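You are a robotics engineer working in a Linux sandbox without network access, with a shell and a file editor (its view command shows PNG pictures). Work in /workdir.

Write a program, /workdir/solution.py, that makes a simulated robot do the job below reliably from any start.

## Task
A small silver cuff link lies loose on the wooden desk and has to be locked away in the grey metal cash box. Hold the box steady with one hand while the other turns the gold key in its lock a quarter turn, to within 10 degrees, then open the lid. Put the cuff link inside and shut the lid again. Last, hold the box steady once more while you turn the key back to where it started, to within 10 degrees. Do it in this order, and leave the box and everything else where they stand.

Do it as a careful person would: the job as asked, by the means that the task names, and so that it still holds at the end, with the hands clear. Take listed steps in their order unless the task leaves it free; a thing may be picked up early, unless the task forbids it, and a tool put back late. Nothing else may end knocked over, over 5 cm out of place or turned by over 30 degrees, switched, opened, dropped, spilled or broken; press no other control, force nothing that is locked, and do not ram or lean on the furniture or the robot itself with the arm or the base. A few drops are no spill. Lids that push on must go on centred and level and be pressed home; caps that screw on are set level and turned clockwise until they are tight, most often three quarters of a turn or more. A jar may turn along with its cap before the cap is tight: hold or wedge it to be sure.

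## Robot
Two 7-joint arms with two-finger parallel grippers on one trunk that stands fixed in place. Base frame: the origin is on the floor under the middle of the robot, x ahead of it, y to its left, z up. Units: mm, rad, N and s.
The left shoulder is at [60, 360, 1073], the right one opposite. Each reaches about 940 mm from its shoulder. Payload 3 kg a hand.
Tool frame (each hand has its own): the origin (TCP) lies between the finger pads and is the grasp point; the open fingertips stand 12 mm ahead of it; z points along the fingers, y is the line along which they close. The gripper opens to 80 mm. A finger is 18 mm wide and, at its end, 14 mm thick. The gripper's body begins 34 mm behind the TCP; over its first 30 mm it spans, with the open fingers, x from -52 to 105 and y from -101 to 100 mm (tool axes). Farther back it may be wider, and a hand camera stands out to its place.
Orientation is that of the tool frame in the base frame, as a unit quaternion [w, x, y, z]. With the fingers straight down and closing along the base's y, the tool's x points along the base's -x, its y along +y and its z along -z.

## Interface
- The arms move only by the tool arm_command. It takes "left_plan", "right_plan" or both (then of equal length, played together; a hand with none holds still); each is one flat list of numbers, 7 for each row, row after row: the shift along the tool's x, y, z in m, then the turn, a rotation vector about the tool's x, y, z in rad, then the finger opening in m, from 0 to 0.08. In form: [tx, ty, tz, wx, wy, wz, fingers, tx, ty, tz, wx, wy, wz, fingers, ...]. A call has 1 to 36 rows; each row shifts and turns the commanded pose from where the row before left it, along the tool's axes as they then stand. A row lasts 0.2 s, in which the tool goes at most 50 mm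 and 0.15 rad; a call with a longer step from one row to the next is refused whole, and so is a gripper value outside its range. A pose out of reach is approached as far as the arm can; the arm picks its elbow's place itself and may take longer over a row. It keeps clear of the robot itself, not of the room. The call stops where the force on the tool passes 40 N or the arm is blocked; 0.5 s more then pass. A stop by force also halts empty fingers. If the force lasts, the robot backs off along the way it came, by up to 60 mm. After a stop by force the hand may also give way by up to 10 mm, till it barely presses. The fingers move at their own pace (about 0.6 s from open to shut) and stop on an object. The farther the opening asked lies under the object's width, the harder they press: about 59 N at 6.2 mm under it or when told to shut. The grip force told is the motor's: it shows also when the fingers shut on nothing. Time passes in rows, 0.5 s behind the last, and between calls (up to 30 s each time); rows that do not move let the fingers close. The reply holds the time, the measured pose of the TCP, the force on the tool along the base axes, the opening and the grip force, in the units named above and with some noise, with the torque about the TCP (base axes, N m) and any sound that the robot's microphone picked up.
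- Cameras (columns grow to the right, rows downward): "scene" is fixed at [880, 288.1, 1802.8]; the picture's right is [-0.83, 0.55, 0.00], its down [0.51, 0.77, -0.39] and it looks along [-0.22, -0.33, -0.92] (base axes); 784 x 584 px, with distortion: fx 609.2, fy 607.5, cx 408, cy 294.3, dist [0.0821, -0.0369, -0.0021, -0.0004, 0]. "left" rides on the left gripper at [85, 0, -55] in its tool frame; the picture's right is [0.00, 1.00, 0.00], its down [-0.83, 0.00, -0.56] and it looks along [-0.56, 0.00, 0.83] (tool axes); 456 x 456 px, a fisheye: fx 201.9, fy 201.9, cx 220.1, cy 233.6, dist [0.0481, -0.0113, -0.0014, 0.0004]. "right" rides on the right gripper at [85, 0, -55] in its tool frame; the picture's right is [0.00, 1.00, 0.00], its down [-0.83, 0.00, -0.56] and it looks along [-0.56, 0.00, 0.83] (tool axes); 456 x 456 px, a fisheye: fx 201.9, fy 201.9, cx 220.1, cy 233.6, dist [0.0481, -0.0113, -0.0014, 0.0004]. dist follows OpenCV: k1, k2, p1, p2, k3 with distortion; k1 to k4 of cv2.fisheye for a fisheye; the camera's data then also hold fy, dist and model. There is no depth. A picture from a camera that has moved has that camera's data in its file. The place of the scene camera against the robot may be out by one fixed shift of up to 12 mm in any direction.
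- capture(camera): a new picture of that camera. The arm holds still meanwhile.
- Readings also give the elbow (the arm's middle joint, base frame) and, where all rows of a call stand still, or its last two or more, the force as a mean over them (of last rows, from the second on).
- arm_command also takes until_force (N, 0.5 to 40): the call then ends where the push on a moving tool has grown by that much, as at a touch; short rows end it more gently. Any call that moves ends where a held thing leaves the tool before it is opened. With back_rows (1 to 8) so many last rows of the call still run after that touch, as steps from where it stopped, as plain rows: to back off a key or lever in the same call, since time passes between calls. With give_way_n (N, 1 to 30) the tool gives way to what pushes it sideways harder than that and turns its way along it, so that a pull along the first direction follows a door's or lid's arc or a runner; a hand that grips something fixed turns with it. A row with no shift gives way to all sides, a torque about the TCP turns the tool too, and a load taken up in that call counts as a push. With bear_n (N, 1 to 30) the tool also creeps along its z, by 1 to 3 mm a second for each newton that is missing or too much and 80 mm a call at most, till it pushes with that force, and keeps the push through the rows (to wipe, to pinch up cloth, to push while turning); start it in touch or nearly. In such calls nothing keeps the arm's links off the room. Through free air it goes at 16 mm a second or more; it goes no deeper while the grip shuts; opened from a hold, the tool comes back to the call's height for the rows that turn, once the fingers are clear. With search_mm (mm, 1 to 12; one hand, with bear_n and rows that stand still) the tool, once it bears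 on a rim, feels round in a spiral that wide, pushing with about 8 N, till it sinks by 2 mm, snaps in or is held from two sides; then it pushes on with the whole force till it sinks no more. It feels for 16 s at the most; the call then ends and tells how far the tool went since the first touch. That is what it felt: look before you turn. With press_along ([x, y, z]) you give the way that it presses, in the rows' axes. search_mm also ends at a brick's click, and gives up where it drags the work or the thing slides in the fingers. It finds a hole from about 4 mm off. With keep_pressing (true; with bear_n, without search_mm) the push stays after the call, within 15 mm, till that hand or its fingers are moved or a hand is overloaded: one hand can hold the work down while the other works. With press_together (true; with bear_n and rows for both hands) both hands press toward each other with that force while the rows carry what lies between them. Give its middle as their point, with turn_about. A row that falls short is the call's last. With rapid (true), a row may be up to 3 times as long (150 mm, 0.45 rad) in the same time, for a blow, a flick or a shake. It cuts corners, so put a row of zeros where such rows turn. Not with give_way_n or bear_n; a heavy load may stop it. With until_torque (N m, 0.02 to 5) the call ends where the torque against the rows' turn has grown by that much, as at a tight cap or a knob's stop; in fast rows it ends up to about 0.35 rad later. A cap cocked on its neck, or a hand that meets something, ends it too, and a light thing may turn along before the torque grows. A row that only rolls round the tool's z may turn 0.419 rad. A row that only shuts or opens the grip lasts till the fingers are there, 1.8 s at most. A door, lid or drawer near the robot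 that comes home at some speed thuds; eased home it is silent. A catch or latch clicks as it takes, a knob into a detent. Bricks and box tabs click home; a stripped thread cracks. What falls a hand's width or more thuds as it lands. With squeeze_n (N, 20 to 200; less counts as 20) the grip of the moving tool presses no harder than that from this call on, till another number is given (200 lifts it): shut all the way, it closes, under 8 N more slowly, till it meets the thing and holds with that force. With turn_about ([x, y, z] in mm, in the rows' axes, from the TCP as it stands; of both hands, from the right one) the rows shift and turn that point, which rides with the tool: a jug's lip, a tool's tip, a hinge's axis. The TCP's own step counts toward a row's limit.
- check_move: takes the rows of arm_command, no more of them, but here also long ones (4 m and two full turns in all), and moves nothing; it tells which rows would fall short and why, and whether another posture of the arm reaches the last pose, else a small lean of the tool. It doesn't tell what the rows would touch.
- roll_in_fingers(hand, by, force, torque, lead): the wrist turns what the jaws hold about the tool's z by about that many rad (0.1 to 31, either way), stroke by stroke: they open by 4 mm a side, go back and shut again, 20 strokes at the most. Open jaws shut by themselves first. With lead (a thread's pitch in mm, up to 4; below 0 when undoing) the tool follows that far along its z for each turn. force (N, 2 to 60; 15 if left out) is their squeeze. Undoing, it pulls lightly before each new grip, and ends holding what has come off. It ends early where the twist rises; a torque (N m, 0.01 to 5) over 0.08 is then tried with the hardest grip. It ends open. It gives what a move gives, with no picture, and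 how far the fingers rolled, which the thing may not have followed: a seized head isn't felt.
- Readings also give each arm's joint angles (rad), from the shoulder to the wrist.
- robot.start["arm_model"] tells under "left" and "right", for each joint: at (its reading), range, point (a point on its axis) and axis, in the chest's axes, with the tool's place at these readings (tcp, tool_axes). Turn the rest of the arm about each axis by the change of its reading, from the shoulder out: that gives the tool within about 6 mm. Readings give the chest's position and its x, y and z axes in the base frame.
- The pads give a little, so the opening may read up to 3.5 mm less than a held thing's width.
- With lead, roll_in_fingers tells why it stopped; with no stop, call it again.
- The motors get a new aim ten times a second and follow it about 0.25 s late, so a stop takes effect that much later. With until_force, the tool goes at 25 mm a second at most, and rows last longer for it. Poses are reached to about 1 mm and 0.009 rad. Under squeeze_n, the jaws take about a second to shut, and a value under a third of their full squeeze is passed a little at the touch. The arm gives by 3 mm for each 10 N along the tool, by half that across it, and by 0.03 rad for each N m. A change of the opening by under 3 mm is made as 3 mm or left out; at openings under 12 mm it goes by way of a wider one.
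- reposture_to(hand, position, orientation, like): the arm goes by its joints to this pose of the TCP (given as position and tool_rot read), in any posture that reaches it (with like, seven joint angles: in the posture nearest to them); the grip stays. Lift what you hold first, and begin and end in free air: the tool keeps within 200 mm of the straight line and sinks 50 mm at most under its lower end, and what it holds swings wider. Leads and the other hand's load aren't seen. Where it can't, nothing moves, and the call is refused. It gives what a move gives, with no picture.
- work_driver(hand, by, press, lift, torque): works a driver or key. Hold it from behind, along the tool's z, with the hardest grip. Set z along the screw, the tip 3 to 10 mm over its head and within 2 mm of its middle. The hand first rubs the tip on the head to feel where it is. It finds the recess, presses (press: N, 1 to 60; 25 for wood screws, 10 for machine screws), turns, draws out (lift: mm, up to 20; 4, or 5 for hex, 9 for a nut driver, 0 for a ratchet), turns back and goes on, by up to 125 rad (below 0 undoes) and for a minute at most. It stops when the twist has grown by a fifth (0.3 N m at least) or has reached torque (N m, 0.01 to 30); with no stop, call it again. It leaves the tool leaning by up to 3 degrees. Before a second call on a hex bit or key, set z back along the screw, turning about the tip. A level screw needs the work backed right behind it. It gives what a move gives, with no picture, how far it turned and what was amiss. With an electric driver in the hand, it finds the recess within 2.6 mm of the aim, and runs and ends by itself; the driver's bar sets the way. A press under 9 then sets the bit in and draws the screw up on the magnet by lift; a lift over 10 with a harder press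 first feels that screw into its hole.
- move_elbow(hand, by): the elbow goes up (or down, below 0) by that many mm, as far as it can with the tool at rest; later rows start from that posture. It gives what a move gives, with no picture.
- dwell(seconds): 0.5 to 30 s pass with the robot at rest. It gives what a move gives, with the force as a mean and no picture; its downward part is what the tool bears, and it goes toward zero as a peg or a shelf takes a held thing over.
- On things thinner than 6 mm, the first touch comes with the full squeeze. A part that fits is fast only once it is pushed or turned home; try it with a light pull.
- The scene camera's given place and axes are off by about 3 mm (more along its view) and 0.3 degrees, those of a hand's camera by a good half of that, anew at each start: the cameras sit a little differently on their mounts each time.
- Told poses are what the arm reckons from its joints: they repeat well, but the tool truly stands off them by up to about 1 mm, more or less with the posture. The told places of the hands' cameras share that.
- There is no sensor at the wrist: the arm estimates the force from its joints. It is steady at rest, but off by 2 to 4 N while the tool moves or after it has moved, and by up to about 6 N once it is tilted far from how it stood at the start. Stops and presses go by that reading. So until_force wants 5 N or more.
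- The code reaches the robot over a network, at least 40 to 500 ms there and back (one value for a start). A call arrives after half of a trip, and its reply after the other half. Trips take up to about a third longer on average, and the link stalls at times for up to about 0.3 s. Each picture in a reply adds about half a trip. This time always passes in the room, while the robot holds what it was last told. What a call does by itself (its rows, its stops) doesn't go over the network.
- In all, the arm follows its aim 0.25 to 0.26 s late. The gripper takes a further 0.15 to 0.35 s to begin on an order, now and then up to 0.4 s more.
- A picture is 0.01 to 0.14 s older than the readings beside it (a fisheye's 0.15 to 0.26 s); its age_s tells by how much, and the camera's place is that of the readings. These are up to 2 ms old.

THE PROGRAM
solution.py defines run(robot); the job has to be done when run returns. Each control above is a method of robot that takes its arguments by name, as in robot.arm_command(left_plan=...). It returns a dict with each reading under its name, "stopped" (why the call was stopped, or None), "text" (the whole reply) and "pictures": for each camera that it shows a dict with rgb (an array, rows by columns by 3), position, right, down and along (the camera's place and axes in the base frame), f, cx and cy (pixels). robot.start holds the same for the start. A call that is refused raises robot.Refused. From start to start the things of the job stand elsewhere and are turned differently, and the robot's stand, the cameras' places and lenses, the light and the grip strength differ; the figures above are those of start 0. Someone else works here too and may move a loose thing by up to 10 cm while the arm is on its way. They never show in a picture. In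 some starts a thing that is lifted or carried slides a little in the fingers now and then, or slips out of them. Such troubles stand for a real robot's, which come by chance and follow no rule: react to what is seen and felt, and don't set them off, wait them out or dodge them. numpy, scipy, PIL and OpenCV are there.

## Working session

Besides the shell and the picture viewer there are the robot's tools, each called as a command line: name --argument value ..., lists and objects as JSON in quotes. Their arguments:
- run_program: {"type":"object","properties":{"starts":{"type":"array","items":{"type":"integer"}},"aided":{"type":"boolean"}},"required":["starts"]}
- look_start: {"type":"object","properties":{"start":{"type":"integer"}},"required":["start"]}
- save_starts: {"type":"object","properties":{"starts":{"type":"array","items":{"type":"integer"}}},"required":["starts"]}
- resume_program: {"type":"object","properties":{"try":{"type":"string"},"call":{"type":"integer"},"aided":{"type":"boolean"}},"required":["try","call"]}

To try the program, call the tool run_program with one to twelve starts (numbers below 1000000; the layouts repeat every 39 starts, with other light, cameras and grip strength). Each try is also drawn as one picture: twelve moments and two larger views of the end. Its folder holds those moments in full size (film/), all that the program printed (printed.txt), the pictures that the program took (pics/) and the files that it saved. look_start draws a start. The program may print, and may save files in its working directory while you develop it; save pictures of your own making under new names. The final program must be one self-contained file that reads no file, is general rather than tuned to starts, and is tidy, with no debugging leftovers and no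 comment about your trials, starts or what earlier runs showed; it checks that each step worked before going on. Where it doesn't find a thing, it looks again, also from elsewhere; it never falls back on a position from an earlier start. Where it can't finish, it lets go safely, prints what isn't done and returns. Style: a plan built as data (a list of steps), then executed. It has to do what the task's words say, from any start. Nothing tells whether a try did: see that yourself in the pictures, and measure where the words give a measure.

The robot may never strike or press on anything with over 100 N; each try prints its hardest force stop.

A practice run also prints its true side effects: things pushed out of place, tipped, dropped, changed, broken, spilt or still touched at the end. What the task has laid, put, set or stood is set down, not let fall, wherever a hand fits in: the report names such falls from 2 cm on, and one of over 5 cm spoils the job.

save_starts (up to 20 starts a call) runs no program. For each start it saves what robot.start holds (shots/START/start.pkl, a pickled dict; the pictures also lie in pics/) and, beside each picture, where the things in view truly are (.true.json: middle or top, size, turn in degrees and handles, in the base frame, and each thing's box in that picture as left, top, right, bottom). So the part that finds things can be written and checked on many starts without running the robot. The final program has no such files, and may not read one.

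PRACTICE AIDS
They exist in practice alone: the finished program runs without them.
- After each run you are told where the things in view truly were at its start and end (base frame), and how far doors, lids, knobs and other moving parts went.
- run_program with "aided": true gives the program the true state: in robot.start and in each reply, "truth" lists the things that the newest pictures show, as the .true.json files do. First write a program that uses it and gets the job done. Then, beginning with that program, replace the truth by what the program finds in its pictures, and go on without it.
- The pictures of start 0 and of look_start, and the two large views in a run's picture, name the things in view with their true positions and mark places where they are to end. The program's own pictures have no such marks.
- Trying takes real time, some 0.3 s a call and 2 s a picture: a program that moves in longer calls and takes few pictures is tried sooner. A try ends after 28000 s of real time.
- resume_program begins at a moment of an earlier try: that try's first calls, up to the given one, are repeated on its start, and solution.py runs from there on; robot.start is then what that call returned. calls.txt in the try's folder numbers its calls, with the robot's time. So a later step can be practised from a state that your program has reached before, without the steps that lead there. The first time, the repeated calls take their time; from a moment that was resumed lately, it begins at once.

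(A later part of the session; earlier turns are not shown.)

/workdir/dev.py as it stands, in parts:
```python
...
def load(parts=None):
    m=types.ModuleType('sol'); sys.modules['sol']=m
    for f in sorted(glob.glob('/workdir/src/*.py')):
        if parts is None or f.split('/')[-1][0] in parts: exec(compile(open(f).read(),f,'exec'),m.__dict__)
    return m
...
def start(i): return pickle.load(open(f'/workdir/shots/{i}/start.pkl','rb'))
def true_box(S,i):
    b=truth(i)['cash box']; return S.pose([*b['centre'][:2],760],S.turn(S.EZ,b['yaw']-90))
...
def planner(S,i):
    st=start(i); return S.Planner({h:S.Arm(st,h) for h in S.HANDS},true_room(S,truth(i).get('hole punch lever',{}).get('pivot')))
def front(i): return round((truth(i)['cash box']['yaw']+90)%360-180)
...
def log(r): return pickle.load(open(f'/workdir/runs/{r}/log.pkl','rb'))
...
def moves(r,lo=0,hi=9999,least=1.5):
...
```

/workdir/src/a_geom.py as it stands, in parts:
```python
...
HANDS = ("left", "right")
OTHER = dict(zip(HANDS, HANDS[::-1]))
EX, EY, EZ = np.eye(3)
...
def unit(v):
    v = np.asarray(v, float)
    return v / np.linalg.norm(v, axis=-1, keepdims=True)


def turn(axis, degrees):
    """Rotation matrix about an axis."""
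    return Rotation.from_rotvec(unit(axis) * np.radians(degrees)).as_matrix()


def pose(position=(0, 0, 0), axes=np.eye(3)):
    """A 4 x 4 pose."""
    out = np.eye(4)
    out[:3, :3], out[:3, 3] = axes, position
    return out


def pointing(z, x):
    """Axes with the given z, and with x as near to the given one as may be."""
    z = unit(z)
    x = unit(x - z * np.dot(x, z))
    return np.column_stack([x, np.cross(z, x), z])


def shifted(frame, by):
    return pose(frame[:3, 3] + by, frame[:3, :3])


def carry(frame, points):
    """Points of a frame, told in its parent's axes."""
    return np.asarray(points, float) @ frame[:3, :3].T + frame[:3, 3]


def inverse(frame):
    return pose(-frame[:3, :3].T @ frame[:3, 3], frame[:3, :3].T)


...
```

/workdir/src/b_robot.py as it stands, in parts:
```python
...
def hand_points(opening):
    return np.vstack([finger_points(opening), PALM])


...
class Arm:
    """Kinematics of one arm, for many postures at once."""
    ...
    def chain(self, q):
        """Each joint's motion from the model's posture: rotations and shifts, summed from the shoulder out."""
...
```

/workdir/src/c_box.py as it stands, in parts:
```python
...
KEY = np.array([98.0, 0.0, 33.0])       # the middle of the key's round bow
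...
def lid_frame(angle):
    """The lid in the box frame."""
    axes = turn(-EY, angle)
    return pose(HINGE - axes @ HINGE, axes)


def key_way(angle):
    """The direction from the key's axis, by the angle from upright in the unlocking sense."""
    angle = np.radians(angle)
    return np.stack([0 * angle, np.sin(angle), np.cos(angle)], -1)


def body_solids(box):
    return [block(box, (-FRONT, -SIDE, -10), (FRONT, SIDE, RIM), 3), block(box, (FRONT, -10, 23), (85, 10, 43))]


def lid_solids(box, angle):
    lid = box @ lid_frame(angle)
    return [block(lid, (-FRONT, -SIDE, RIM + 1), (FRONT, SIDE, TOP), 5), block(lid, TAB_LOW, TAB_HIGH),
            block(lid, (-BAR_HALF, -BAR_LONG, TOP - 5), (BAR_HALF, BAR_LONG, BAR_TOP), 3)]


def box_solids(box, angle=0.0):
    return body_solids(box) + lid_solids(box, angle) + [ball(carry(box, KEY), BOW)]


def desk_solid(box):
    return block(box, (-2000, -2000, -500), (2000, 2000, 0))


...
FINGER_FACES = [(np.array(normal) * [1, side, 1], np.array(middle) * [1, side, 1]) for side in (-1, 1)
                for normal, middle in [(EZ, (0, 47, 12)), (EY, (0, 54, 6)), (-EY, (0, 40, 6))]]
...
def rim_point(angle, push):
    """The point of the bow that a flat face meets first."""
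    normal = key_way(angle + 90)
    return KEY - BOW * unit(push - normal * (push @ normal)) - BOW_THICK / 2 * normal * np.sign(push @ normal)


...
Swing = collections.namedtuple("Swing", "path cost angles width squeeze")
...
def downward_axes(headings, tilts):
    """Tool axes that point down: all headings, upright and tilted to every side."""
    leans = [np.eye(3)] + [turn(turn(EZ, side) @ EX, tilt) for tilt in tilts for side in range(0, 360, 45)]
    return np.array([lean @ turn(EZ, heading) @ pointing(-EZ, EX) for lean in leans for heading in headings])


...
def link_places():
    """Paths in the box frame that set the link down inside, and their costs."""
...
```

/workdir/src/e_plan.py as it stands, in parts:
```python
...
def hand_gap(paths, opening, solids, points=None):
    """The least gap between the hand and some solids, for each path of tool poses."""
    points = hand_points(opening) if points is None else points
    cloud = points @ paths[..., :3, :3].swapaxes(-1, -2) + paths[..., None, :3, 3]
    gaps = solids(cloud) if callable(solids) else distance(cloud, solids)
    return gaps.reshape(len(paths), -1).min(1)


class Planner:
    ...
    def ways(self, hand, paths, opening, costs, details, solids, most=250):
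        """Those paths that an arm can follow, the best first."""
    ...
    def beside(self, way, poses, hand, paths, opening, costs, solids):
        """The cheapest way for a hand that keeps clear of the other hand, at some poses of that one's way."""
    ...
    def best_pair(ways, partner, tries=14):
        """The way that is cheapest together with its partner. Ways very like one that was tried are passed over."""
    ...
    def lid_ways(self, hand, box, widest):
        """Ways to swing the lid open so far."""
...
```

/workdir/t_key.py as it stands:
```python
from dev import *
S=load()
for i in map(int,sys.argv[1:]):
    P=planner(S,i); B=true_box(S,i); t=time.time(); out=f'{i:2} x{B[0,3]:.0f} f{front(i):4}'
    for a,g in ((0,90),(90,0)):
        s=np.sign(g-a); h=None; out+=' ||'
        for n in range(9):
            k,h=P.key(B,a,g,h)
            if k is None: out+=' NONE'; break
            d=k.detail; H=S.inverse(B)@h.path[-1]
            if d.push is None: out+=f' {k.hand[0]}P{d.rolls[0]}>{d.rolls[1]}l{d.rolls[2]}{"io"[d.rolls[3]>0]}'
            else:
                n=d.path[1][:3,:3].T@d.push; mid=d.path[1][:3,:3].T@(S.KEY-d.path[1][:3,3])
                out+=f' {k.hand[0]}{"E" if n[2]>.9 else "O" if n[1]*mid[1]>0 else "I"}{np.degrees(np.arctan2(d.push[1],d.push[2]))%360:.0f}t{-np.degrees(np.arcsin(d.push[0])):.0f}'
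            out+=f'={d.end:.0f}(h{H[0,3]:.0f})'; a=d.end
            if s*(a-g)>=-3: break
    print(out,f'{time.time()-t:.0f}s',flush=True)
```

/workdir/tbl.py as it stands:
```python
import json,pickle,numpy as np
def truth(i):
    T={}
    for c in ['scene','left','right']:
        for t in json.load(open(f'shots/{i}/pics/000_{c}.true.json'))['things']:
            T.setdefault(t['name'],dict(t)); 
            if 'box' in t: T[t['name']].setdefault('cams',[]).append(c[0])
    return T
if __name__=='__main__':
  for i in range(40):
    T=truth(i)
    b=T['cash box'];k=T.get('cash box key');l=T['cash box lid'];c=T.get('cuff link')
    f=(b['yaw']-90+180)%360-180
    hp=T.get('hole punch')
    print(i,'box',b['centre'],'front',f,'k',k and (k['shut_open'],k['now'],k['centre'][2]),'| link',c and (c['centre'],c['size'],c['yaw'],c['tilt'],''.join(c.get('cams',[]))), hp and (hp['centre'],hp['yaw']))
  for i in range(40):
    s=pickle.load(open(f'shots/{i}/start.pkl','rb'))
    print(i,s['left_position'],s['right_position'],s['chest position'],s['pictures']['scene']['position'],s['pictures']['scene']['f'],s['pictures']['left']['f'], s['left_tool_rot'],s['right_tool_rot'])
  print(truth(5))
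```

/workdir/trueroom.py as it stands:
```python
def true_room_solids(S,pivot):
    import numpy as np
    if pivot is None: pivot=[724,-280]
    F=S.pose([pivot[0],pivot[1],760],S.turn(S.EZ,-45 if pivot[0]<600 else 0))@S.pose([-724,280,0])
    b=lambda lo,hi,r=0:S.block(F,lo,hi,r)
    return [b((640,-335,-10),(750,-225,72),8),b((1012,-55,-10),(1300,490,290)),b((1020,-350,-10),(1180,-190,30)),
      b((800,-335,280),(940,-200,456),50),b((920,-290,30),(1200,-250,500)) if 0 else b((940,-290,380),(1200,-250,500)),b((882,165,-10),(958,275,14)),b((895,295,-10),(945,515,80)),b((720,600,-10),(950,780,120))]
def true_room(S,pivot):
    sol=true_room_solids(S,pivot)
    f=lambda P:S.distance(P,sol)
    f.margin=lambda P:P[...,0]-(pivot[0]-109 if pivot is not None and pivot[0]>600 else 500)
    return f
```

```bash
cd /workdir; (nohup python3 t_key.py 2 3 5 9 10 12 14 16 17 18 19 26 27 33 34 37 38 > v/key_hard.txt 2>&1 &); cat > t_x.py <<'E'
from dev import *
S=load(); np.set_printoptions(suppress=True)
for i in map(int,sys.argv[1:]):
    P=planner(S,i); B=true_box(S,i); c=np.array([*truth(i)['cuff link']['centre'][:2],760.]); paths,costs=S.link_places()
    print(i,'f',front(i),B[:2,3])
    for angle in (105,67,56,45):
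        solids=S.box_solids(B,angle); gaps=S.hand_gap(B@paths,S.LINK_FREE,S.lid_solids(B,angle),S.HULL); free,price=B@paths[gaps>6],costs[gaps>6]
        sw={h:P.lid_ways(h,B,angle) for h in S.HANDS}; pl={h:P.ways(h,free,30,price,price,solids,2000) for h in S.HANDS}
        o=f'  {angle}: free {len(free)}'
        for h in S.HANDS:
            o+=f' | {h} swings H{sum(w.detail.width<20 for w in sw[h])} T{sum(w.detail.width>20 for w in sw[h])} places {len(pl[h])}'
            if angle<100:
                r=P.best_pair(sw[h],lambda way:P.beside(way,[-1],S.OTHER[h],free,30,price,solids),60); o+=f' pair {r[0]:.1f}'
        print(o)
E
python3 t_x.py 2 19 26 14 27
```

```text
2 f -178 [848. -31.]
  105: free 1713 | left swings H0 T0 places 26 | right swings H0 T0 places 163
  67: free 162 | left swings H0 T18 places 6 pair inf | right swings H0 T28 places 24 pair inf
  56: free 17 | left swings H0 T37 places 1 pair inf | right swings H0 T47 places 3 pair inf
  45: free 0 | left swings H0 T57 places 0 pair inf | right swings H0 T67 places 0 pair inf
19 f 162 [848.  -6.]
  105: free 1713 | left swings H0 T0 places 50 | right swings H0 T0 places 123
  67: free 162 | left swings H0 T16 places 17 pair inf | right swings H0 T18 places 13 pair inf
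  56: free 17 | left swings H0 T30 places 3 pair inf | right swings H0 T37 places 1 pair inf
  45: free 0 | left swings H0 T44 places 0 pair inf | right swings H0 T57 places 0 pair inf
26 f 135 [840.  38.]
  105: free 1713 | left swings H0 T0 places 306 | right swings H0 T0 places 63
  67: free 162 | left swings H0 T20 places 29 pair inf | right swings H0 T0 places 4 pair inf
  56: free 17 | left swings H0 T39 places 3 pair inf | right swings H0 T0 places 0 pair inf
  45: free 0 | left swings H0 T55 places 0 pair inf | right swings H0 T0 places 0 pair inf
14 f 68 [866.  -5.]
  105: free 1713 | left swings H0 T0 places 36 | right swings H0 T0 places 0
  67: free 162 | left swings H2 T0 places 0 pair inf | right swings H0 T0 places 0 pair inf
  56: free 17 | left swings H5 T0 places 0 pair inf | right swings H3 T0 places 0 pair inf
  45: free 0 | left swings H5 T0 places 0 pair inf | right swings H5 T0 places 0 pair inf
27 f 12 [791.  97.]
  105: free 1713 | left swings H4 T0 places 66 | right swings H0 T0 places 0
  67: free 162 | left swings H11 T0 places 0 pair inf | right swings H0 T0 places 0 pair inf
  56: free 17 | left swings H18 T0 places 0 pair inf | right swings H0 T0 places 0 pair inf
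  45: free 0 | left swings H31 T0 places 0 pair inf | right swings H0 T0 places 0 pair inf
```

```bash
cd /workdir; cat > t_x.py <<'E'
from dev import *
S=load(); np.set_printoptions(suppress=True)
def places(tilts,most):
    points, paths, costs = S.hand_points(30), [], []
    spots = np.array([(x, y, S.WALL + S.LINK_GRIP) for x in (-40, -20, 0, 25, 48, 58) for y in (-102,-92, -65, -30, 0, 30, 65, 92,102)])
    for axes in S.downward_axes(range(0, 360, 15), tilts):
        cloud = points @ axes.T + spots[:, None]
        inside = (np.abs(cloud[..., :2]) < [S.FRONT - 9, S.SIDE - 9]).all(2)
        for spot, lift in zip(spots, (np.where(inside, S.WALL + 2, S.RIM + 3) - cloud[..., 2]).max(1).clip(0)):
            if lift < most:
                paths.append([S.pose(spot + 70 * S.EZ, axes), S.pose(spot + lift * S.EZ, axes)])
                costs.append(lift / 4 + 6 * (1 + axes[2, 2]) + (spot[0] / 70) ** 2 + (spot[1] / 130) ** 2)
    return np.array(paths), np.array(costs)
paths,costs=places((12,24,34,45,56),26); print(len(paths))
for i in map(int,sys.argv[1:]):
    P=planner(S,i); B=true_box(S,i); c=np.array([*truth(i)['cuff link']['centre'][:2],760.])
    print(i,'f',front(i),B[:2,3])
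    for angle in (88,78,67,56):
        solids=S.box_solids(B,angle); gaps=S.hand_gap(B@paths,S.LINK_FREE,S.lid_solids(B,angle),S.HULL); free,price=B@paths[gaps>6],costs[gaps>6]
        sw={h:P.lid_ways(h,B,angle) for h in S.HANDS}; pl={h:P.ways(h,free,30,price,price,solids,2000) for h in S.HANDS}
        o=f'  {angle}: free {len(free)}'
        for h in S.HANDS:
            o+=f' | {h[0]} H{sum(w.detail.width<20 for w in sw[h])} T{sum(w.detail.width>20 for w in sw[h])} pl{len(pl[h])}'
            r=P.best_pair(sw[h],lambda way:P.beside(way,[-1],S.OTHER[h],free,30,price,solids),30)
            if r[1]: m=S.inverse(B)@r[2].path[1]; o+=f' pair {r[0]:.1f} at{m[:3,3].round()} z{m[:3,2].round(1)}'
        print(o,flush=True)
E
python3 t_x.py 2 19 26 14; cat v/key_hard.txt
```

```text
8604
2 f -178 [848. -31.]
  88: free 2543 | l H0 T0 pl283 | r H0 T1 pl719 pair 14.2 at[ 25. -92.  49.] z[ 0.   0.6 -0.8]
  78: free 1291 | l H0 T4 pl185 | r H0 T7 pl442 pair 12.1 at[  0. -30.  44.] z[-0.5  0.5 -0.7]
  67: free 403 | l H0 T18 pl50 | r H0 T28 pl118
  56: free 80 | l H0 T37 pl7 | r H0 T47 pl19
19 f 162 [848.  -6.]
  88: free 2543 | l H0 T0 pl407 | r H0 T0 pl531
  78: free 1291 | l H0 T0 pl302 | r H0 T5 pl288
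  67: free 403 | l H0 T16 pl94 | r H0 T18 pl77
  56: free 80 | l H0 T30 pl13 | r H0 T37 pl13
26 f 135 [840.  38.]
  88: free 2543 | l H0 T4 pl949 | r H0 T0 pl288
  78: free 1291 | l H0 T5 pl524 | r H0 T0 pl144
  67: free 403 | l H0 T20 pl127 | r H0 T0 pl34
  56: free 80 | l H0 T39 pl13 | r H0 T0 pl6
14 f 68 [866.  -5.]
  88: free 2543 | l H0 T0 pl133 | r H0 T0 pl1
  78: free 1291 | l H2 T0 pl52 | r H0 T0 pl0
  67: free 403 | l H2 T0 pl10 | r H0 T0 pl0
  56: free 80 | l H5 T0 pl1 | r H3 T0 pl0 pair 8.6 at[48. 65. 44.] z[-0.1 -0.1 -1. ]
 2 x848 f-178 || rP30>30l35o=30(h25) lO145t4=46(h-0) rE178t8=78(h0) rP-30>-10l35o=98(h0) || rP30>-30l35o=30(h0) rP-15>-15l35o=-15(h0) 27s
 3 x809 f -71 || rE132t8=32(h-25) rE142t8=43(h-25) rE175t4=75(h-25) rO215t-0=116(h-25) || rE145t8=65(h-25) rE135t8=54(h-25) NONE 13s
 5 x741 f -25 || rE115t8=15(h25) NONE || NONE 8s
```

```bash
cd /workdir; python3 - <<'E'
from dev import *
moves('029_start4',least=2)
E
cat > t_x.py <<'E'
from dev import *
import itertools
S=load(); np.set_printoptions(suppress=True); globals().update({k:v for k,v in S.__dict__.items() if k[0]!='_' and k not in('load','start','log')})
def places(tilts,most):
    points, paths, costs = S.hand_points(30), [], []
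    spots = np.array([(x, y, S.WALL + S.LINK_GRIP) for x in (-40, -20, 0, 25, 48, 58) for y in (-102,-92, -65, -30, 0, 30, 65, 92,102)])
    for axes in S.downward_axes(range(0, 360, 15), tilts):
        cloud = points @ axes.T + spots[:, None]
        inside = (np.abs(cloud[..., :2]) < [S.FRONT - 9, S.SIDE - 9]).all(2)
        for spot, lift in zip(spots, (np.where(inside, S.WALL + 2, S.RIM + 3) - cloud[..., 2]).max(1).clip(0)):
            if lift < most:
                paths.append([S.pose(spot + 70 * S.EZ, axes), S.pose(spot + lift * S.EZ, axes)])
                costs.append(lift / 4 + 6 * (1 + axes[2, 2]) + (spot[0] / 70) ** 2 + (spot[1] / 130) ** 2)
    return np.array(paths), np.array(costs)
def hooks(widest):
    angles,found=np.linspace(-1.5,widest,9),[]
    for side,first,last,tilt,flip in itertools.product((-1,1),(15,28,42),(-45,-25,-5,15),range(-60,61,15),(-1,1)):
        path=[]
        for angle in angles:
            pitch=np.interp(angle,(6,widest),(first,last)); slant=np.interp(angle,(6,widest),(np.clip(tilt,-30,30),tilt))
            axes=turn(-EY,pitch)@turn(EZ,slant)@pointing(-EX,flip*EY)
            corner=9*abs(np.sin(np.radians(slant))); deep=6.8/np.cos(np.radians(pitch))-corner
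            pad=np.array([0,-np.sign(axes[2,1])*40,12-deep/np.cos(np.radians(slant))])
            path.append(lid_frame(angle)@pose(np.array([90,side*23,56])-axes@pad,axes))
        found.append(Swing([path[0]@pose(-45*EZ),*path,path[-1]],1.2+(tilt/50)**2+((first-25)/30)**2+(last/45)**2,angles,(side,first,last,tilt,flip),0))
    return found
S.tab_swings=hooks; S.handle_swings=lambda w:hooks(w)[:1]
paths,costs=places((12,24,34,45),16)
for i in map(int,sys.argv[1:]):
    P=planner(S,i); B=true_box(S,i)
    print(i,'f',front(i),B[:2,3])
    for angle in (78,67,):
        solids=S.box_solids(B,angle); gaps=S.hand_gap(B@paths,S.LINK_FREE,S.lid_solids(B,angle),S.HULL); free,price=B@paths[gaps>6],costs[gaps>6]
        sw={h:P.lid_ways(h,B,angle) for h in S.HANDS}
        o=f'  {angle}: free {len(free)}'
        for h in S.HANDS:
            o+=f' | {h[0]} {len(sw[h])}'
            r=P.best_pair(sw[h],lambda way:P.beside(way,[-1],S.OTHER[h],free,30,price,solids),30)
            if r[1]: m=S.inverse(B)@r[2].path[1]; o+=f' pair {r[0]:.1f} {r[1].detail.width} at{m[:3,3].round()} z{m[:3,2].round(1)}'
        print(o,flush=True)
E
python3 t_x.py 2 19 26 ; cat v/key_hard.txt
```

```text
156 r move<nudge<press d [0, 0, 1] lid -0.0 F [3, -8, 29] [-7, 14, 12] 
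294 r move<go<open_lid d [22, 2, 6] lid -0.0 F [2, -1, 2] [-2, 0, 1] 
2 f -178 [848. -31.]
  78: free 759 | l 5 pair 6.2 (-1, 28, -45, -15, -1) at[25. 65. 26.] z[-0.1 -0.1 -1. ] | r 21 pair 6.5 (1, 28, -45, 15, 1) at[ 25. -65.  26.] z[-0.1  0.1 -1. ]
  67: free 253 | l 39 pair 9.0 (-1, 42, -25, -45, 1) at[48. 65. 36.] z[-0.1 -0.1 -1. ] | r 57
19 f 162 [848.  -6.]
  78: free 759 | l 0 | r 19 pair 4.8 (1, 28, -45, 15, 1) at[ 48. -65.  26.] z[-0.2  0.  -1. ]
  67: free 253 | l 60 pair 7.5 (-1, 28, -25, -30, 1) at[48. 65. 36.] z[-0.1 -0.1 -1. ] | r 54 pair 6.5 (1, 28, -5, 15, 1) at[ 48. -65.  31.] z[-0.2  0.  -1. ]
26 f 135 [840.  38.]
  78: free 759 | l 38 | r 34 pair 4.6 (1, 28, -25, 30, -1) at[ 48. -30.  26.] z[-0.2  0.  -1. ]
  67: free 253 | l 83 | r 51 pair 9.4 (1, 28, -5, 45, -1) at[ 58. -65.  37.] z[-0.2  0.  -1. ]
 2 x848 f-178 || rP30>30l35o=30(h25) lO145t4=46(h-0) rE178t8=78(h0) rP-30>-10l35o=98(h0) || rP30>-30l35o=30(h0) rP-15>-15l35o=-15(h0) 27s
 3 x809 f -71 || rE132t8=32(h-25) rE142t8=43(h-25) rE175t4=75(h-25) rO215t-0=116(h-25) || rE145t8=65(h-25) rE135t8=54(h-25) NONE 13s
 5 x741 f -25 || rE115t8=15(h25) NONE || NONE 8s
 9 x831 f-131 || rP25>25l35o=25(h25) rO140t8=40(h25) rE165t8=66(h-0) rE186t13=86(h-0) rP-25>-15l40o=96(h25) || rP30>-30l35o=30(h25) rP-15>-15l40o=-15(h25) 34s
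10 x713 f  -7 || NONE || NONE 3s
12 x841 f -94 || rE110t8=10(h25) rE120t8=21(h0) rE146t13=46(h0) rE178t8=78(h0) rP-30>-20l35o=88(h25) || rE150t13=70(h0) rE130t13=50(h0) rP-15>-25l40o=40(h25) rP0>-5l50i=-5(h25) 23s
14 x866 f  68 || NONE || lI325t4=64(h-25) NONE 4s
16 x750 f  20 || lO140t-0=41(h25) lO156t4=57(h25) NONE || lO155t4=74(h25) lI314t-0=53(h0) NONE 11s
```

```bash
cd /workdir; python3 - <<'E'
from dev import *
S=load(); np.set_printoptions(suppress=True,precision=2,linewidth=150)
st=start(0); m=st['arm_model']['right']
for k,v in m.items(): print(k,np.array(v).round(2).tolist())
a=S.Arm(st,'right')
print(np.linalg.norm(np.diff(a.points,axis=0),axis=1), S.carry(S.inverse(a.tool),a.points[4:]))
for e in (0,.2,.3,.4,.5,.62,.68,.8,1):
    q=a.at.copy(); q[3]=e; ch=a.chain(q[None]); w=ch[4][0][0]@a.points[4]+ch[4][1][0]; print(e,np.linalg.norm(w-a.points[0]).round(1),end=' | ')
import os
mn=[]
for r in sorted(os.listdir('runs')):
    if os.path.exists(f'runs/{r}/log.pkl'):
        T=log(r).get('trace',[])
        if T: mn.append(min(e[h+'_joint angles'][3] for e in T if 'left_position' in e for h in S.HANDS))
print(mn)
E
grep -rn "reach\|elbow" runs/*/printed.txt | cut -c1-260 | head -20; cat v/key_hard.txt | tail -n +9
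```

```text
at [0.37, -0.24, 0.16, 1.96, 0.04, 1.42, 0.52]
range [[-2.86, 2.86], [-1.73, 1.73], [-2.86, 2.86], [0.1, 3.04], [-2.86, 2.86], [-0.58, 3.12], [-3.65, 2.08]]
point [[60.0, -360.0, 0.0], [60.0, -360.0, 0.0], [-10.4, -387.3, 306.9], [58.6, -346.4, 326.3], [397.3, -148.8, 348.5], [397.3, -148.8, 348.5], [473.7, -105.1, 241.5]]
axis [[0.0, 0.0, 1.0], [-0.36, 0.93, 0.0], [-0.22, -0.09, 0.97], [-0.5, 0.86, -0.04], [0.86, 0.49, -0.15], [-0.5, 0.87, -0.0], [0.0, -0.0, -1.0]]
runs/003_start4/printed.txt:11:left_elbow: [168.0, 315.0, 1377.9]
runs/003_start4/printed.txt:19:right_elbow: [127.1, -321.0, 1389.9]
runs/003_start4/printed.txt:22:chest axes: [[1.0, -0.0001, 0.0001], [0.0001, 1.0, -0.0002], [-0.0001, 0.0002, 1.0]] dict_keys(['stopped', 'text', 't', 'left_position', 'left_tool_rot', 'left_contact_force', 'left_ft_torque', 'left_grip_width', 'left_grip_force
runs/022_start11/printed.txt:13:{'stopped': None, 'text': 'every row is in reach', 'every row is in reach': '', 'pictures': {}}
runs/027_start2/printed.txt:1:L5 22@-7,-3 16|L5 23@-2,-6 11|L3 11@-1,-2|k8/0|h|rP30>30=30|w2|k30/30 s0.45|h|lO145=46|k54/59|h|rE179=79|k84/85|rP-30>-20=94|w19|k88/90|[353s]|lT72 r|lid69/76.6(7,2,1)|Trying to put the cuff link in the box: the arm does not reach
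runs/027_start2/printed.txt:2:L3 10@-2,-1|Trying to put the cuff link in the box: the arm does not reach the cuff link
runs/027_start2/printed.txt:3:L3 10@-1,-1|Trying to put the cuff link in the box: the arm does not reach the cuff link
runs/027_start2/printed.txt:4:L3 10@-2,-1|Trying to put the cuff link in the box: the arm does not reach the cuff link
runs/027_start2/printed.txt:5:L3 10@-1,-1|Trying to put the cuff link in the box: the arm does not reach the cuff link
runs/027_start2/printed.txt:6:L3 10@-1,-1|Trying to put the cuff link in the box: the arm does not reach the cuff link
runs/028_start2/printed.txt:1:L5 47@-6,-2 9|L5 16@-4,-8 14|L3 36@-1,-1|k0/0|h|lP20>20=20|w2|k22/20|h|lO132=32|k37/38|h|rE169=70|k73/74|Trying to turn the key a quarter turn: no arm reaches the key
runs/028_start2/printed.txt:2:Trying to turn the key a quarter turn: no arm reaches the key
runs/028_start2/printed.txt:3:Trying to turn the key a quarter turn: no arm reaches the key
runs/028_start2/printed.txt:4:Trying to turn the key a quarter turn: no arm reaches the key
runs/028_start6/printed.txt:4:kNone/35 s0.23|k36/35|h|rE161=61|k70/66 s0.42|Trying to turn the key a quarter turn: no arm reaches the key
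17 x820 f  96 || lP-5>25l45i=25(h-0) lO145t8=45(h-0) lE165t13=65(h-0) lE180t8=81(h-0) lE196t8=96(h-0) || lP25>-15l45i=50(h-0) lP20>-5l40i=-5(h-0) 29sTraceback (most recent call last):
  File "<stdin>", line 4, in <module>
numpy._core._exceptions._UFuncOutputCastingError: Cannot cast ufunc 'multiply' output from dtype('float64') to dtype('bool') with casting rule 'same_kind'
```

```bash
cd /workdir; python3 - <<'E'
from dev import *
S=load(); np.set_printoptions(suppress=True,precision=2,linewidth=150)
st=start(0); m=st['arm_model']['right']
print({k:v for k,v in m.items() if k not in('at','range','point','axis')})
a=S.Arm(st,'right')
print(np.linalg.norm(np.diff(a.points,axis=0),axis=1), S.carry(S.inverse(a.tool),a.points[4:]))
for e in (0.1,.2,.3,.4,.47,.5,.62,.68,.8,1):
    q=a.at.copy(); q[3]=e; ch=a.chain(q[None]); w=ch[4][0][0]@a.points[4]+ch[4][1][0]; print(e,np.linalg.norm(w-a.points[0]).round(1),end=' | ')
import os
mn=[]
for r in sorted(os.listdir('runs')):
    if os.path.exists(f'runs/{r}/log.pkl'):
        T=log(r).get('trace',[])
        if T: mn.append(min(e[h+'_joint angles'][3] for e in T if 'left_position' in e for h in S.HANDS))
print(mn)
E
cat v/key_hard.txt | tail -n +10
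```

```text
{'slides': [False, False, False, False, False, False, False], 'tcp': [473.7, -105.1, 141.5], 'tool_axes': [[-1.0, 0.0001, -0.0001], [0.0001, 1.0, -0.0001], [0.0001, -0.0001, -1.0]]}
[  0.   316.05  82.52 392.75   0.   138.55] [[  76.37  -43.73 -207.  ]
 [  76.37  -43.73 -207.  ]
 [  -0.01   -0.01 -100.  ]]
0.1 707.4 | 0.2 713.0 | 0.3 716.9 | 0.4 718.9 | 0.47 719.3 | 0.5 719.2 | 0.62 717.3 | 0.68 715.3 | 0.8 709.5 | 1 694.2 | [0.99, 0.771, 0.86, 0.948, 0.888, 0.89, 0.953]
18 x895 f 108 || lP10>20l55i=20(h0) lO145t8=45(h0) lO155t4=56(h0) lE181t13=81(h-0) lE206t13=106(h-0) || lP25>0l45i=65(h0) lP20>-5l55i=-5(h0) 16s
```

```bash
cd /workdir; cat > t_x.py <<'E'
from dev import *
S=load(); np.set_printoptions(suppress=True); globals().update({k:v for k,v in S.__dict__.items() if k[0]!='_' and k not in('load','start','log')})
# for each push direction: best reach slack (mm) over collision-free finger poses, ignoring joint limits; * = full IK ok
here=np.eye(4); sol=body_solids(here)+lid_solids(here,0)+[desk_solid(here)]
def cands(eq,side,sense):
    out=[]; angle=eq-sense*25
    for tilt in (-12,-6,0,4,8,13):
        push=key_way(eq+side)*np.cos(np.radians(tilt))-EX*np.sin(np.radians(tilt))
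        begin=rim_point(angle,push)+(4.5-abs(tilt)/6)*unit(EX-push*push[0]); depth=(KEY-begin)@push+1
        for normal,middle in FINGER_FACES:
            for spin in range(0,360,5):
                axes=turn(push,spin)@pointing(push,EX)@pointing(normal,EX).T
                if axes[2,2]<.1:
                    tool=pose(begin-axes@middle,axes); out.append([shifted(tool,-5*push),shifted(tool,depth*push)])
    out=np.array(out); return out[hand_gap(out,80,sol)>2]
C={eq:np.vstack([cands(eq,s,1) for s in (90,270)]) for eq in range(-40,131,10)}
def slack(arm,goals):
    centre=carry(inverse(arm.tool),arm.points[4]); offset=arm.shoulder-goals[...,:3,3]-goals[...,:3,2]*centre[2]
    axial=(offset*goals[...,:3,2]).sum(-1); radial=np.sqrt(np.maximum((offset**2).sum(-1)-axial**2,0))-np.hypot(*centre[:2])
    return 715-np.hypot(axial,radial)
print('eq     ',*[f'{e:5}' for e in C])
for i in map(int,sys.argv[1:]):
    P=planner(S,i); B=true_box(S,i)
    for h in HANDS:
        o=f'{i:2} {h[0]}   '
        for eq,c in C.items():
            if not len(c): o+='      '; continue
            s=slack(P.arms[h],B@c).min(1); k=np.argsort(-s)[:60]; k=k[s[k]>0]
            w=P.ways(h,B@c[k],80,np.zeros(len(k)),k,box_solids(B)+[desk_solid(B)]) if len(k) else []
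            o+=f' {s.max():4.0f}'+('*' if w else ' ')
        print(o,flush=True)
E
python3 t_x.py 3 5 10 14 16 27 33 34; cat v/key_hard.txt | tail -n +11
```

```text
eq        -40   -30   -20   -10     0    10    20    30    40    50    60    70    80    90   100   110   120   130
 3 l     -75   -92  -111   -81   -87  -110   -59   -62   -65   -64  -108  -106  -101  -109  -131  -158   -85   -76 
 3 r      60*   39*   12*   68*   36*   -3    81    76*   67*   54*   24*   -3    52    20   -20   -64    59*   74*
 5 l     -97   -90   -85   -64   -65   -66   -83  -104  -103   -74   -99   -62   -61   -82   -77   -77   -80  -101 
 5 r      13*   -6   -28     9*   -2   -30    36*   31*   25*   21*  -22   -26   -11   -24   -51   -84     7*   17*
10 l     -37   -61   -72   -41   -30   -38   -52   -59   -51   -46   -45   -43   -29   -38   -42   -39   -31   -40 
10 r       0*  -12   -28    -5    -5   -24     8*    8*    9    14*  -28   -19   -24   -26   -43   -67   -15    -6 
14 l       4*   10* -112   -74   -39   -24   -69   -47   -24    -5     8*   20*  -70   -32    -1   -56   -29   -10 
14 r    -107  -117  -201  -161  -137  -130  -162  -154  -135  -119  -106   -98  -142  -134  -123  -143  -124  -120 
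16 l      18*    5*  -70   -30    -7    -2   -32   -25    -8     7*   17*   24*  -11    -5     3*  -14     4*    7*
16 r    -119  -120  -124  -112  -106  -111  -137  -129  -119   -98  -133  -107  -114  -124  -126  -135  -146  -139 
27 l     -41   -59  -104   -68   -51   -53   -74   -75   -61   -51   -44   -42   -53   -54   -52   -59   -45   -49 
27 r    -148  -155  -163  -153  -143  -153  -156  -151  -145  -130  -168  -149  -160  -163  -170  -184  -172  -163 
33 l      16*   19*  -40   -33   -10     3*  -42   -19    -0    13*   23*   25*  -47   -11    19*  -38   -14     5*
33 r     -33   -35  -146  -111   -80   -63  -106   -89   -65   -44   -28   -16   -88   -68   -50   -84   -60   -49 
34 l      78*   77*  -35    -2    30*   49*    5*   23*   47*   67*   83*   95*   22*   43*   63*   27*   51*   63*
34 r    -111  -117  -108   -83   -80   -87  -100  -115  -115  -103  -122   -82   -77   -94   -95   -91   -90  -107 
19 x848 f 162 || rP30>30l35o=30(h25) lO145t4=46(h0) lE171t13=71(h0) rE191t13=90(h25) || lP25>-25l40o=40(h0) lP0>-5l45i=-5(h0) 25s
26 x840 f 135 || lP25>25l35o=25(h0) lO145t8=45(h0) lE170t8=71(h0) lE196t8=96(h0) || lP30>-30l35o=30(h0) lP-15>-15l35o=-15(h0) 28s
27 x791 f  12 || NONE || NONE 3s
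```

```bash
cd /workdir; cat v/key_hard.txt | tail -n +14; cat > t_reach.py <<'E'
from dev import *
S=load(); np.set_printoptions(suppress=True); globals().update({k:v for k,v in S.__dict__.items() if k[0]!='_' and k not in('load','start','log')})
here=np.eye(4); sol=body_solids(here)+lid_solids(here,0)+[desk_solid(here)]
FACES=[(np.array(n)*[1,s,1],np.array(m)*[1,s,1],c) for s in(-1,1) for n,m,c in [(EZ,(0,47,12),'E'),(EY,(0,54,6),'O'),(-EY,(0,40,6),'I'),(EX,(9,47,6),'X'),(-EX,(-9,47,6),'X')]]
def cands(eq,side,sense):
    out=[]; info=[]; angle=eq-sense*25
    for tilt in (-24,-16,-8,0,6,13,20,28):
        push=key_way(eq+side)*np.cos(np.radians(tilt))-EX*np.sin(np.radians(tilt))
        for off in (0,4.5):
            begin=rim_point(angle,push)+off*unit(EX-push*push[0]); depth=(KEY-begin)@push+1
            for normal,middle,c in FACES:
                A=np.array([turn(push,spin) for spin in range(0,360,5)])@pointing(push,EX)@pointing(normal,EX+EY+EZ*(abs(normal[0])>0)*9-EY).T
                for axes in A[A[:,2,2]<.1]:
                    tool=pose(begin-axes@middle,axes); out.append([shifted(tool,-4*push),shifted(tool,depth*push)]); info.append((c,tilt))
    out=np.array(out); ok=hand_gap(out,80,sol)>1.5
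    return out[ok],[x for x,o in zip(info,ok) if o]
import os
if not os.path.exists('v/C.pkl'):
    C={}
    for eq in range(-50,131,10):
        r=[cands(eq,s,1) for s in (90,270)]; C[eq]=(np.vstack([x[0] for x in r]),sum([x[1] for x in r],[]))
    pickle.dump(C,open('v/C.pkl','wb'))
C=pickle.load(open('v/C.pkl','rb'))
def slack(arm,goals):
    centre=carry(inverse(arm.tool),arm.points[4]); offset=arm.shoulder-goals[...,:3,3]-goals[...,:3,2]*centre[2]
    axial=(offset*goals[...,:3,2]).sum(-1); radial=np.sqrt(np.maximum((offset**2).sum(-1)-axial**2,0))-np.hypot(*centre[:2])
    return 717-np.hypot(axial,radial)
S.Arm.STRAIGHT=.5
print('eq  ',*[f'{e:6}' for e in C])
for i in map(int,sys.argv[1:]):
    P=planner(S,i); B=true_box(S,i)
    for h in HANDS:
        o=f'{i:2} {h[0]}'; n=0
        for eq,(c,info) in C.items():
            s=slack(P.arms[h],B@c).min(1); k=np.flatnonzero(s>0); cost=np.array([abs(t-2) for _,t in info])
            w=P.ways(h,B@c[k],80,cost[k]*9,k,box_solids(B)+[desk_solid(B)],400) if len(k) else []
            o+=f' {info[w[0].detail][0]+str(info[w[0].detail][1]):>6}' if w else f' {"(%.0f)"%s.max():>6}'; n+=s.max()>-25
        if n: print(o,flush=True)
E
python3 t_reach.py 3 5 10 14 16 27 33 34
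```

```text
33 x857 f  81 || lP30>30l20i=30(h-25) lO150t8=50(h-0) lE190t13=90(h-25) || lO145t4=64(h-0) lP25>25l25i=25(h-25) lO275t-0=14(h-0) lE242t13=-18(h-0) 14s
34 x733 f  39 || lP25>30l20i=30(h0) lO150t8=50(h25) lE175t8=76(h0) lE186t8=86(h0) lE206t8=106(h0) || lO150t-0=69(h25) lP25>15l15i=15(h0) lP5>5l10i=5(h0) lE250t8=-10(h0) 21s
eq      -50    -40    -30    -20    -10      0     10     20     30     40     50     60     70     80     90    100    110    120    130
 3 r     O0     O0     I0     I0     O0     O0   (-1)   (85)     E6     E6     E0     E6   (-1)     E6     E0    X28    O-8     O0     O0
 5 r     I0     I0   (-4)  (-15)     O0     O0  (-28)     E6     E6     E6     E0  (-13)  (-24)   (-1)  (-11)  (-37)  (-27)     O0     I0
10 l  (-31)  (-33)  (-57)  (-53)  (-39)  (-28)  (-36)  (-49)  (-39)  (-49)  (-44)  (-43)  (-41)  (-27)  (-21)  (-34)  (-45)  (-37)  (-31)
10 r   (-5)     I6  (-11)  (-11)   (-3)   (-3)  (-22)     E6     E6   (16)     E0  (-16)  (-17)  (-12)  (-11)  (-27)  (-65)  (-16)   (-5)
14 l   (-7)     E6    E13  (-12)  (-72)  (-37)  (-21)     I0    (2)    (5)   (11)     O0     O0  (-31)  (-28)   (-3)  (-56)  (-28)   (-7)
16 l     E6     E6    E13  (-53)  (-27)   (-5)     I0  (-11)   (-9)   (-5)     O0     O0     O0   (-9)     E0  (-10)  (-18)   (-1)     E6
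33 l     E6     E6    E13   (17)  (-22)   (-5)     I0     I0     X0     X0     O0     O0     O0    X28   (-7)    E13  (-27)   (-7)     E6
33 r  (-43)  (-30)  (-31) (-106) (-108)  (-77)  (-60)  (-57)  (-76)  (-62)  (-42)  (-26)  (-14)  (-86)  (-57)  (-59)  (-87)  (-63)  (-43)
34 l     E6     E6    E13    (7)     I6     I0     I0     I0     O0     O0     O0     O0     O0     E0     E0     E0     E6     E6     E6
```

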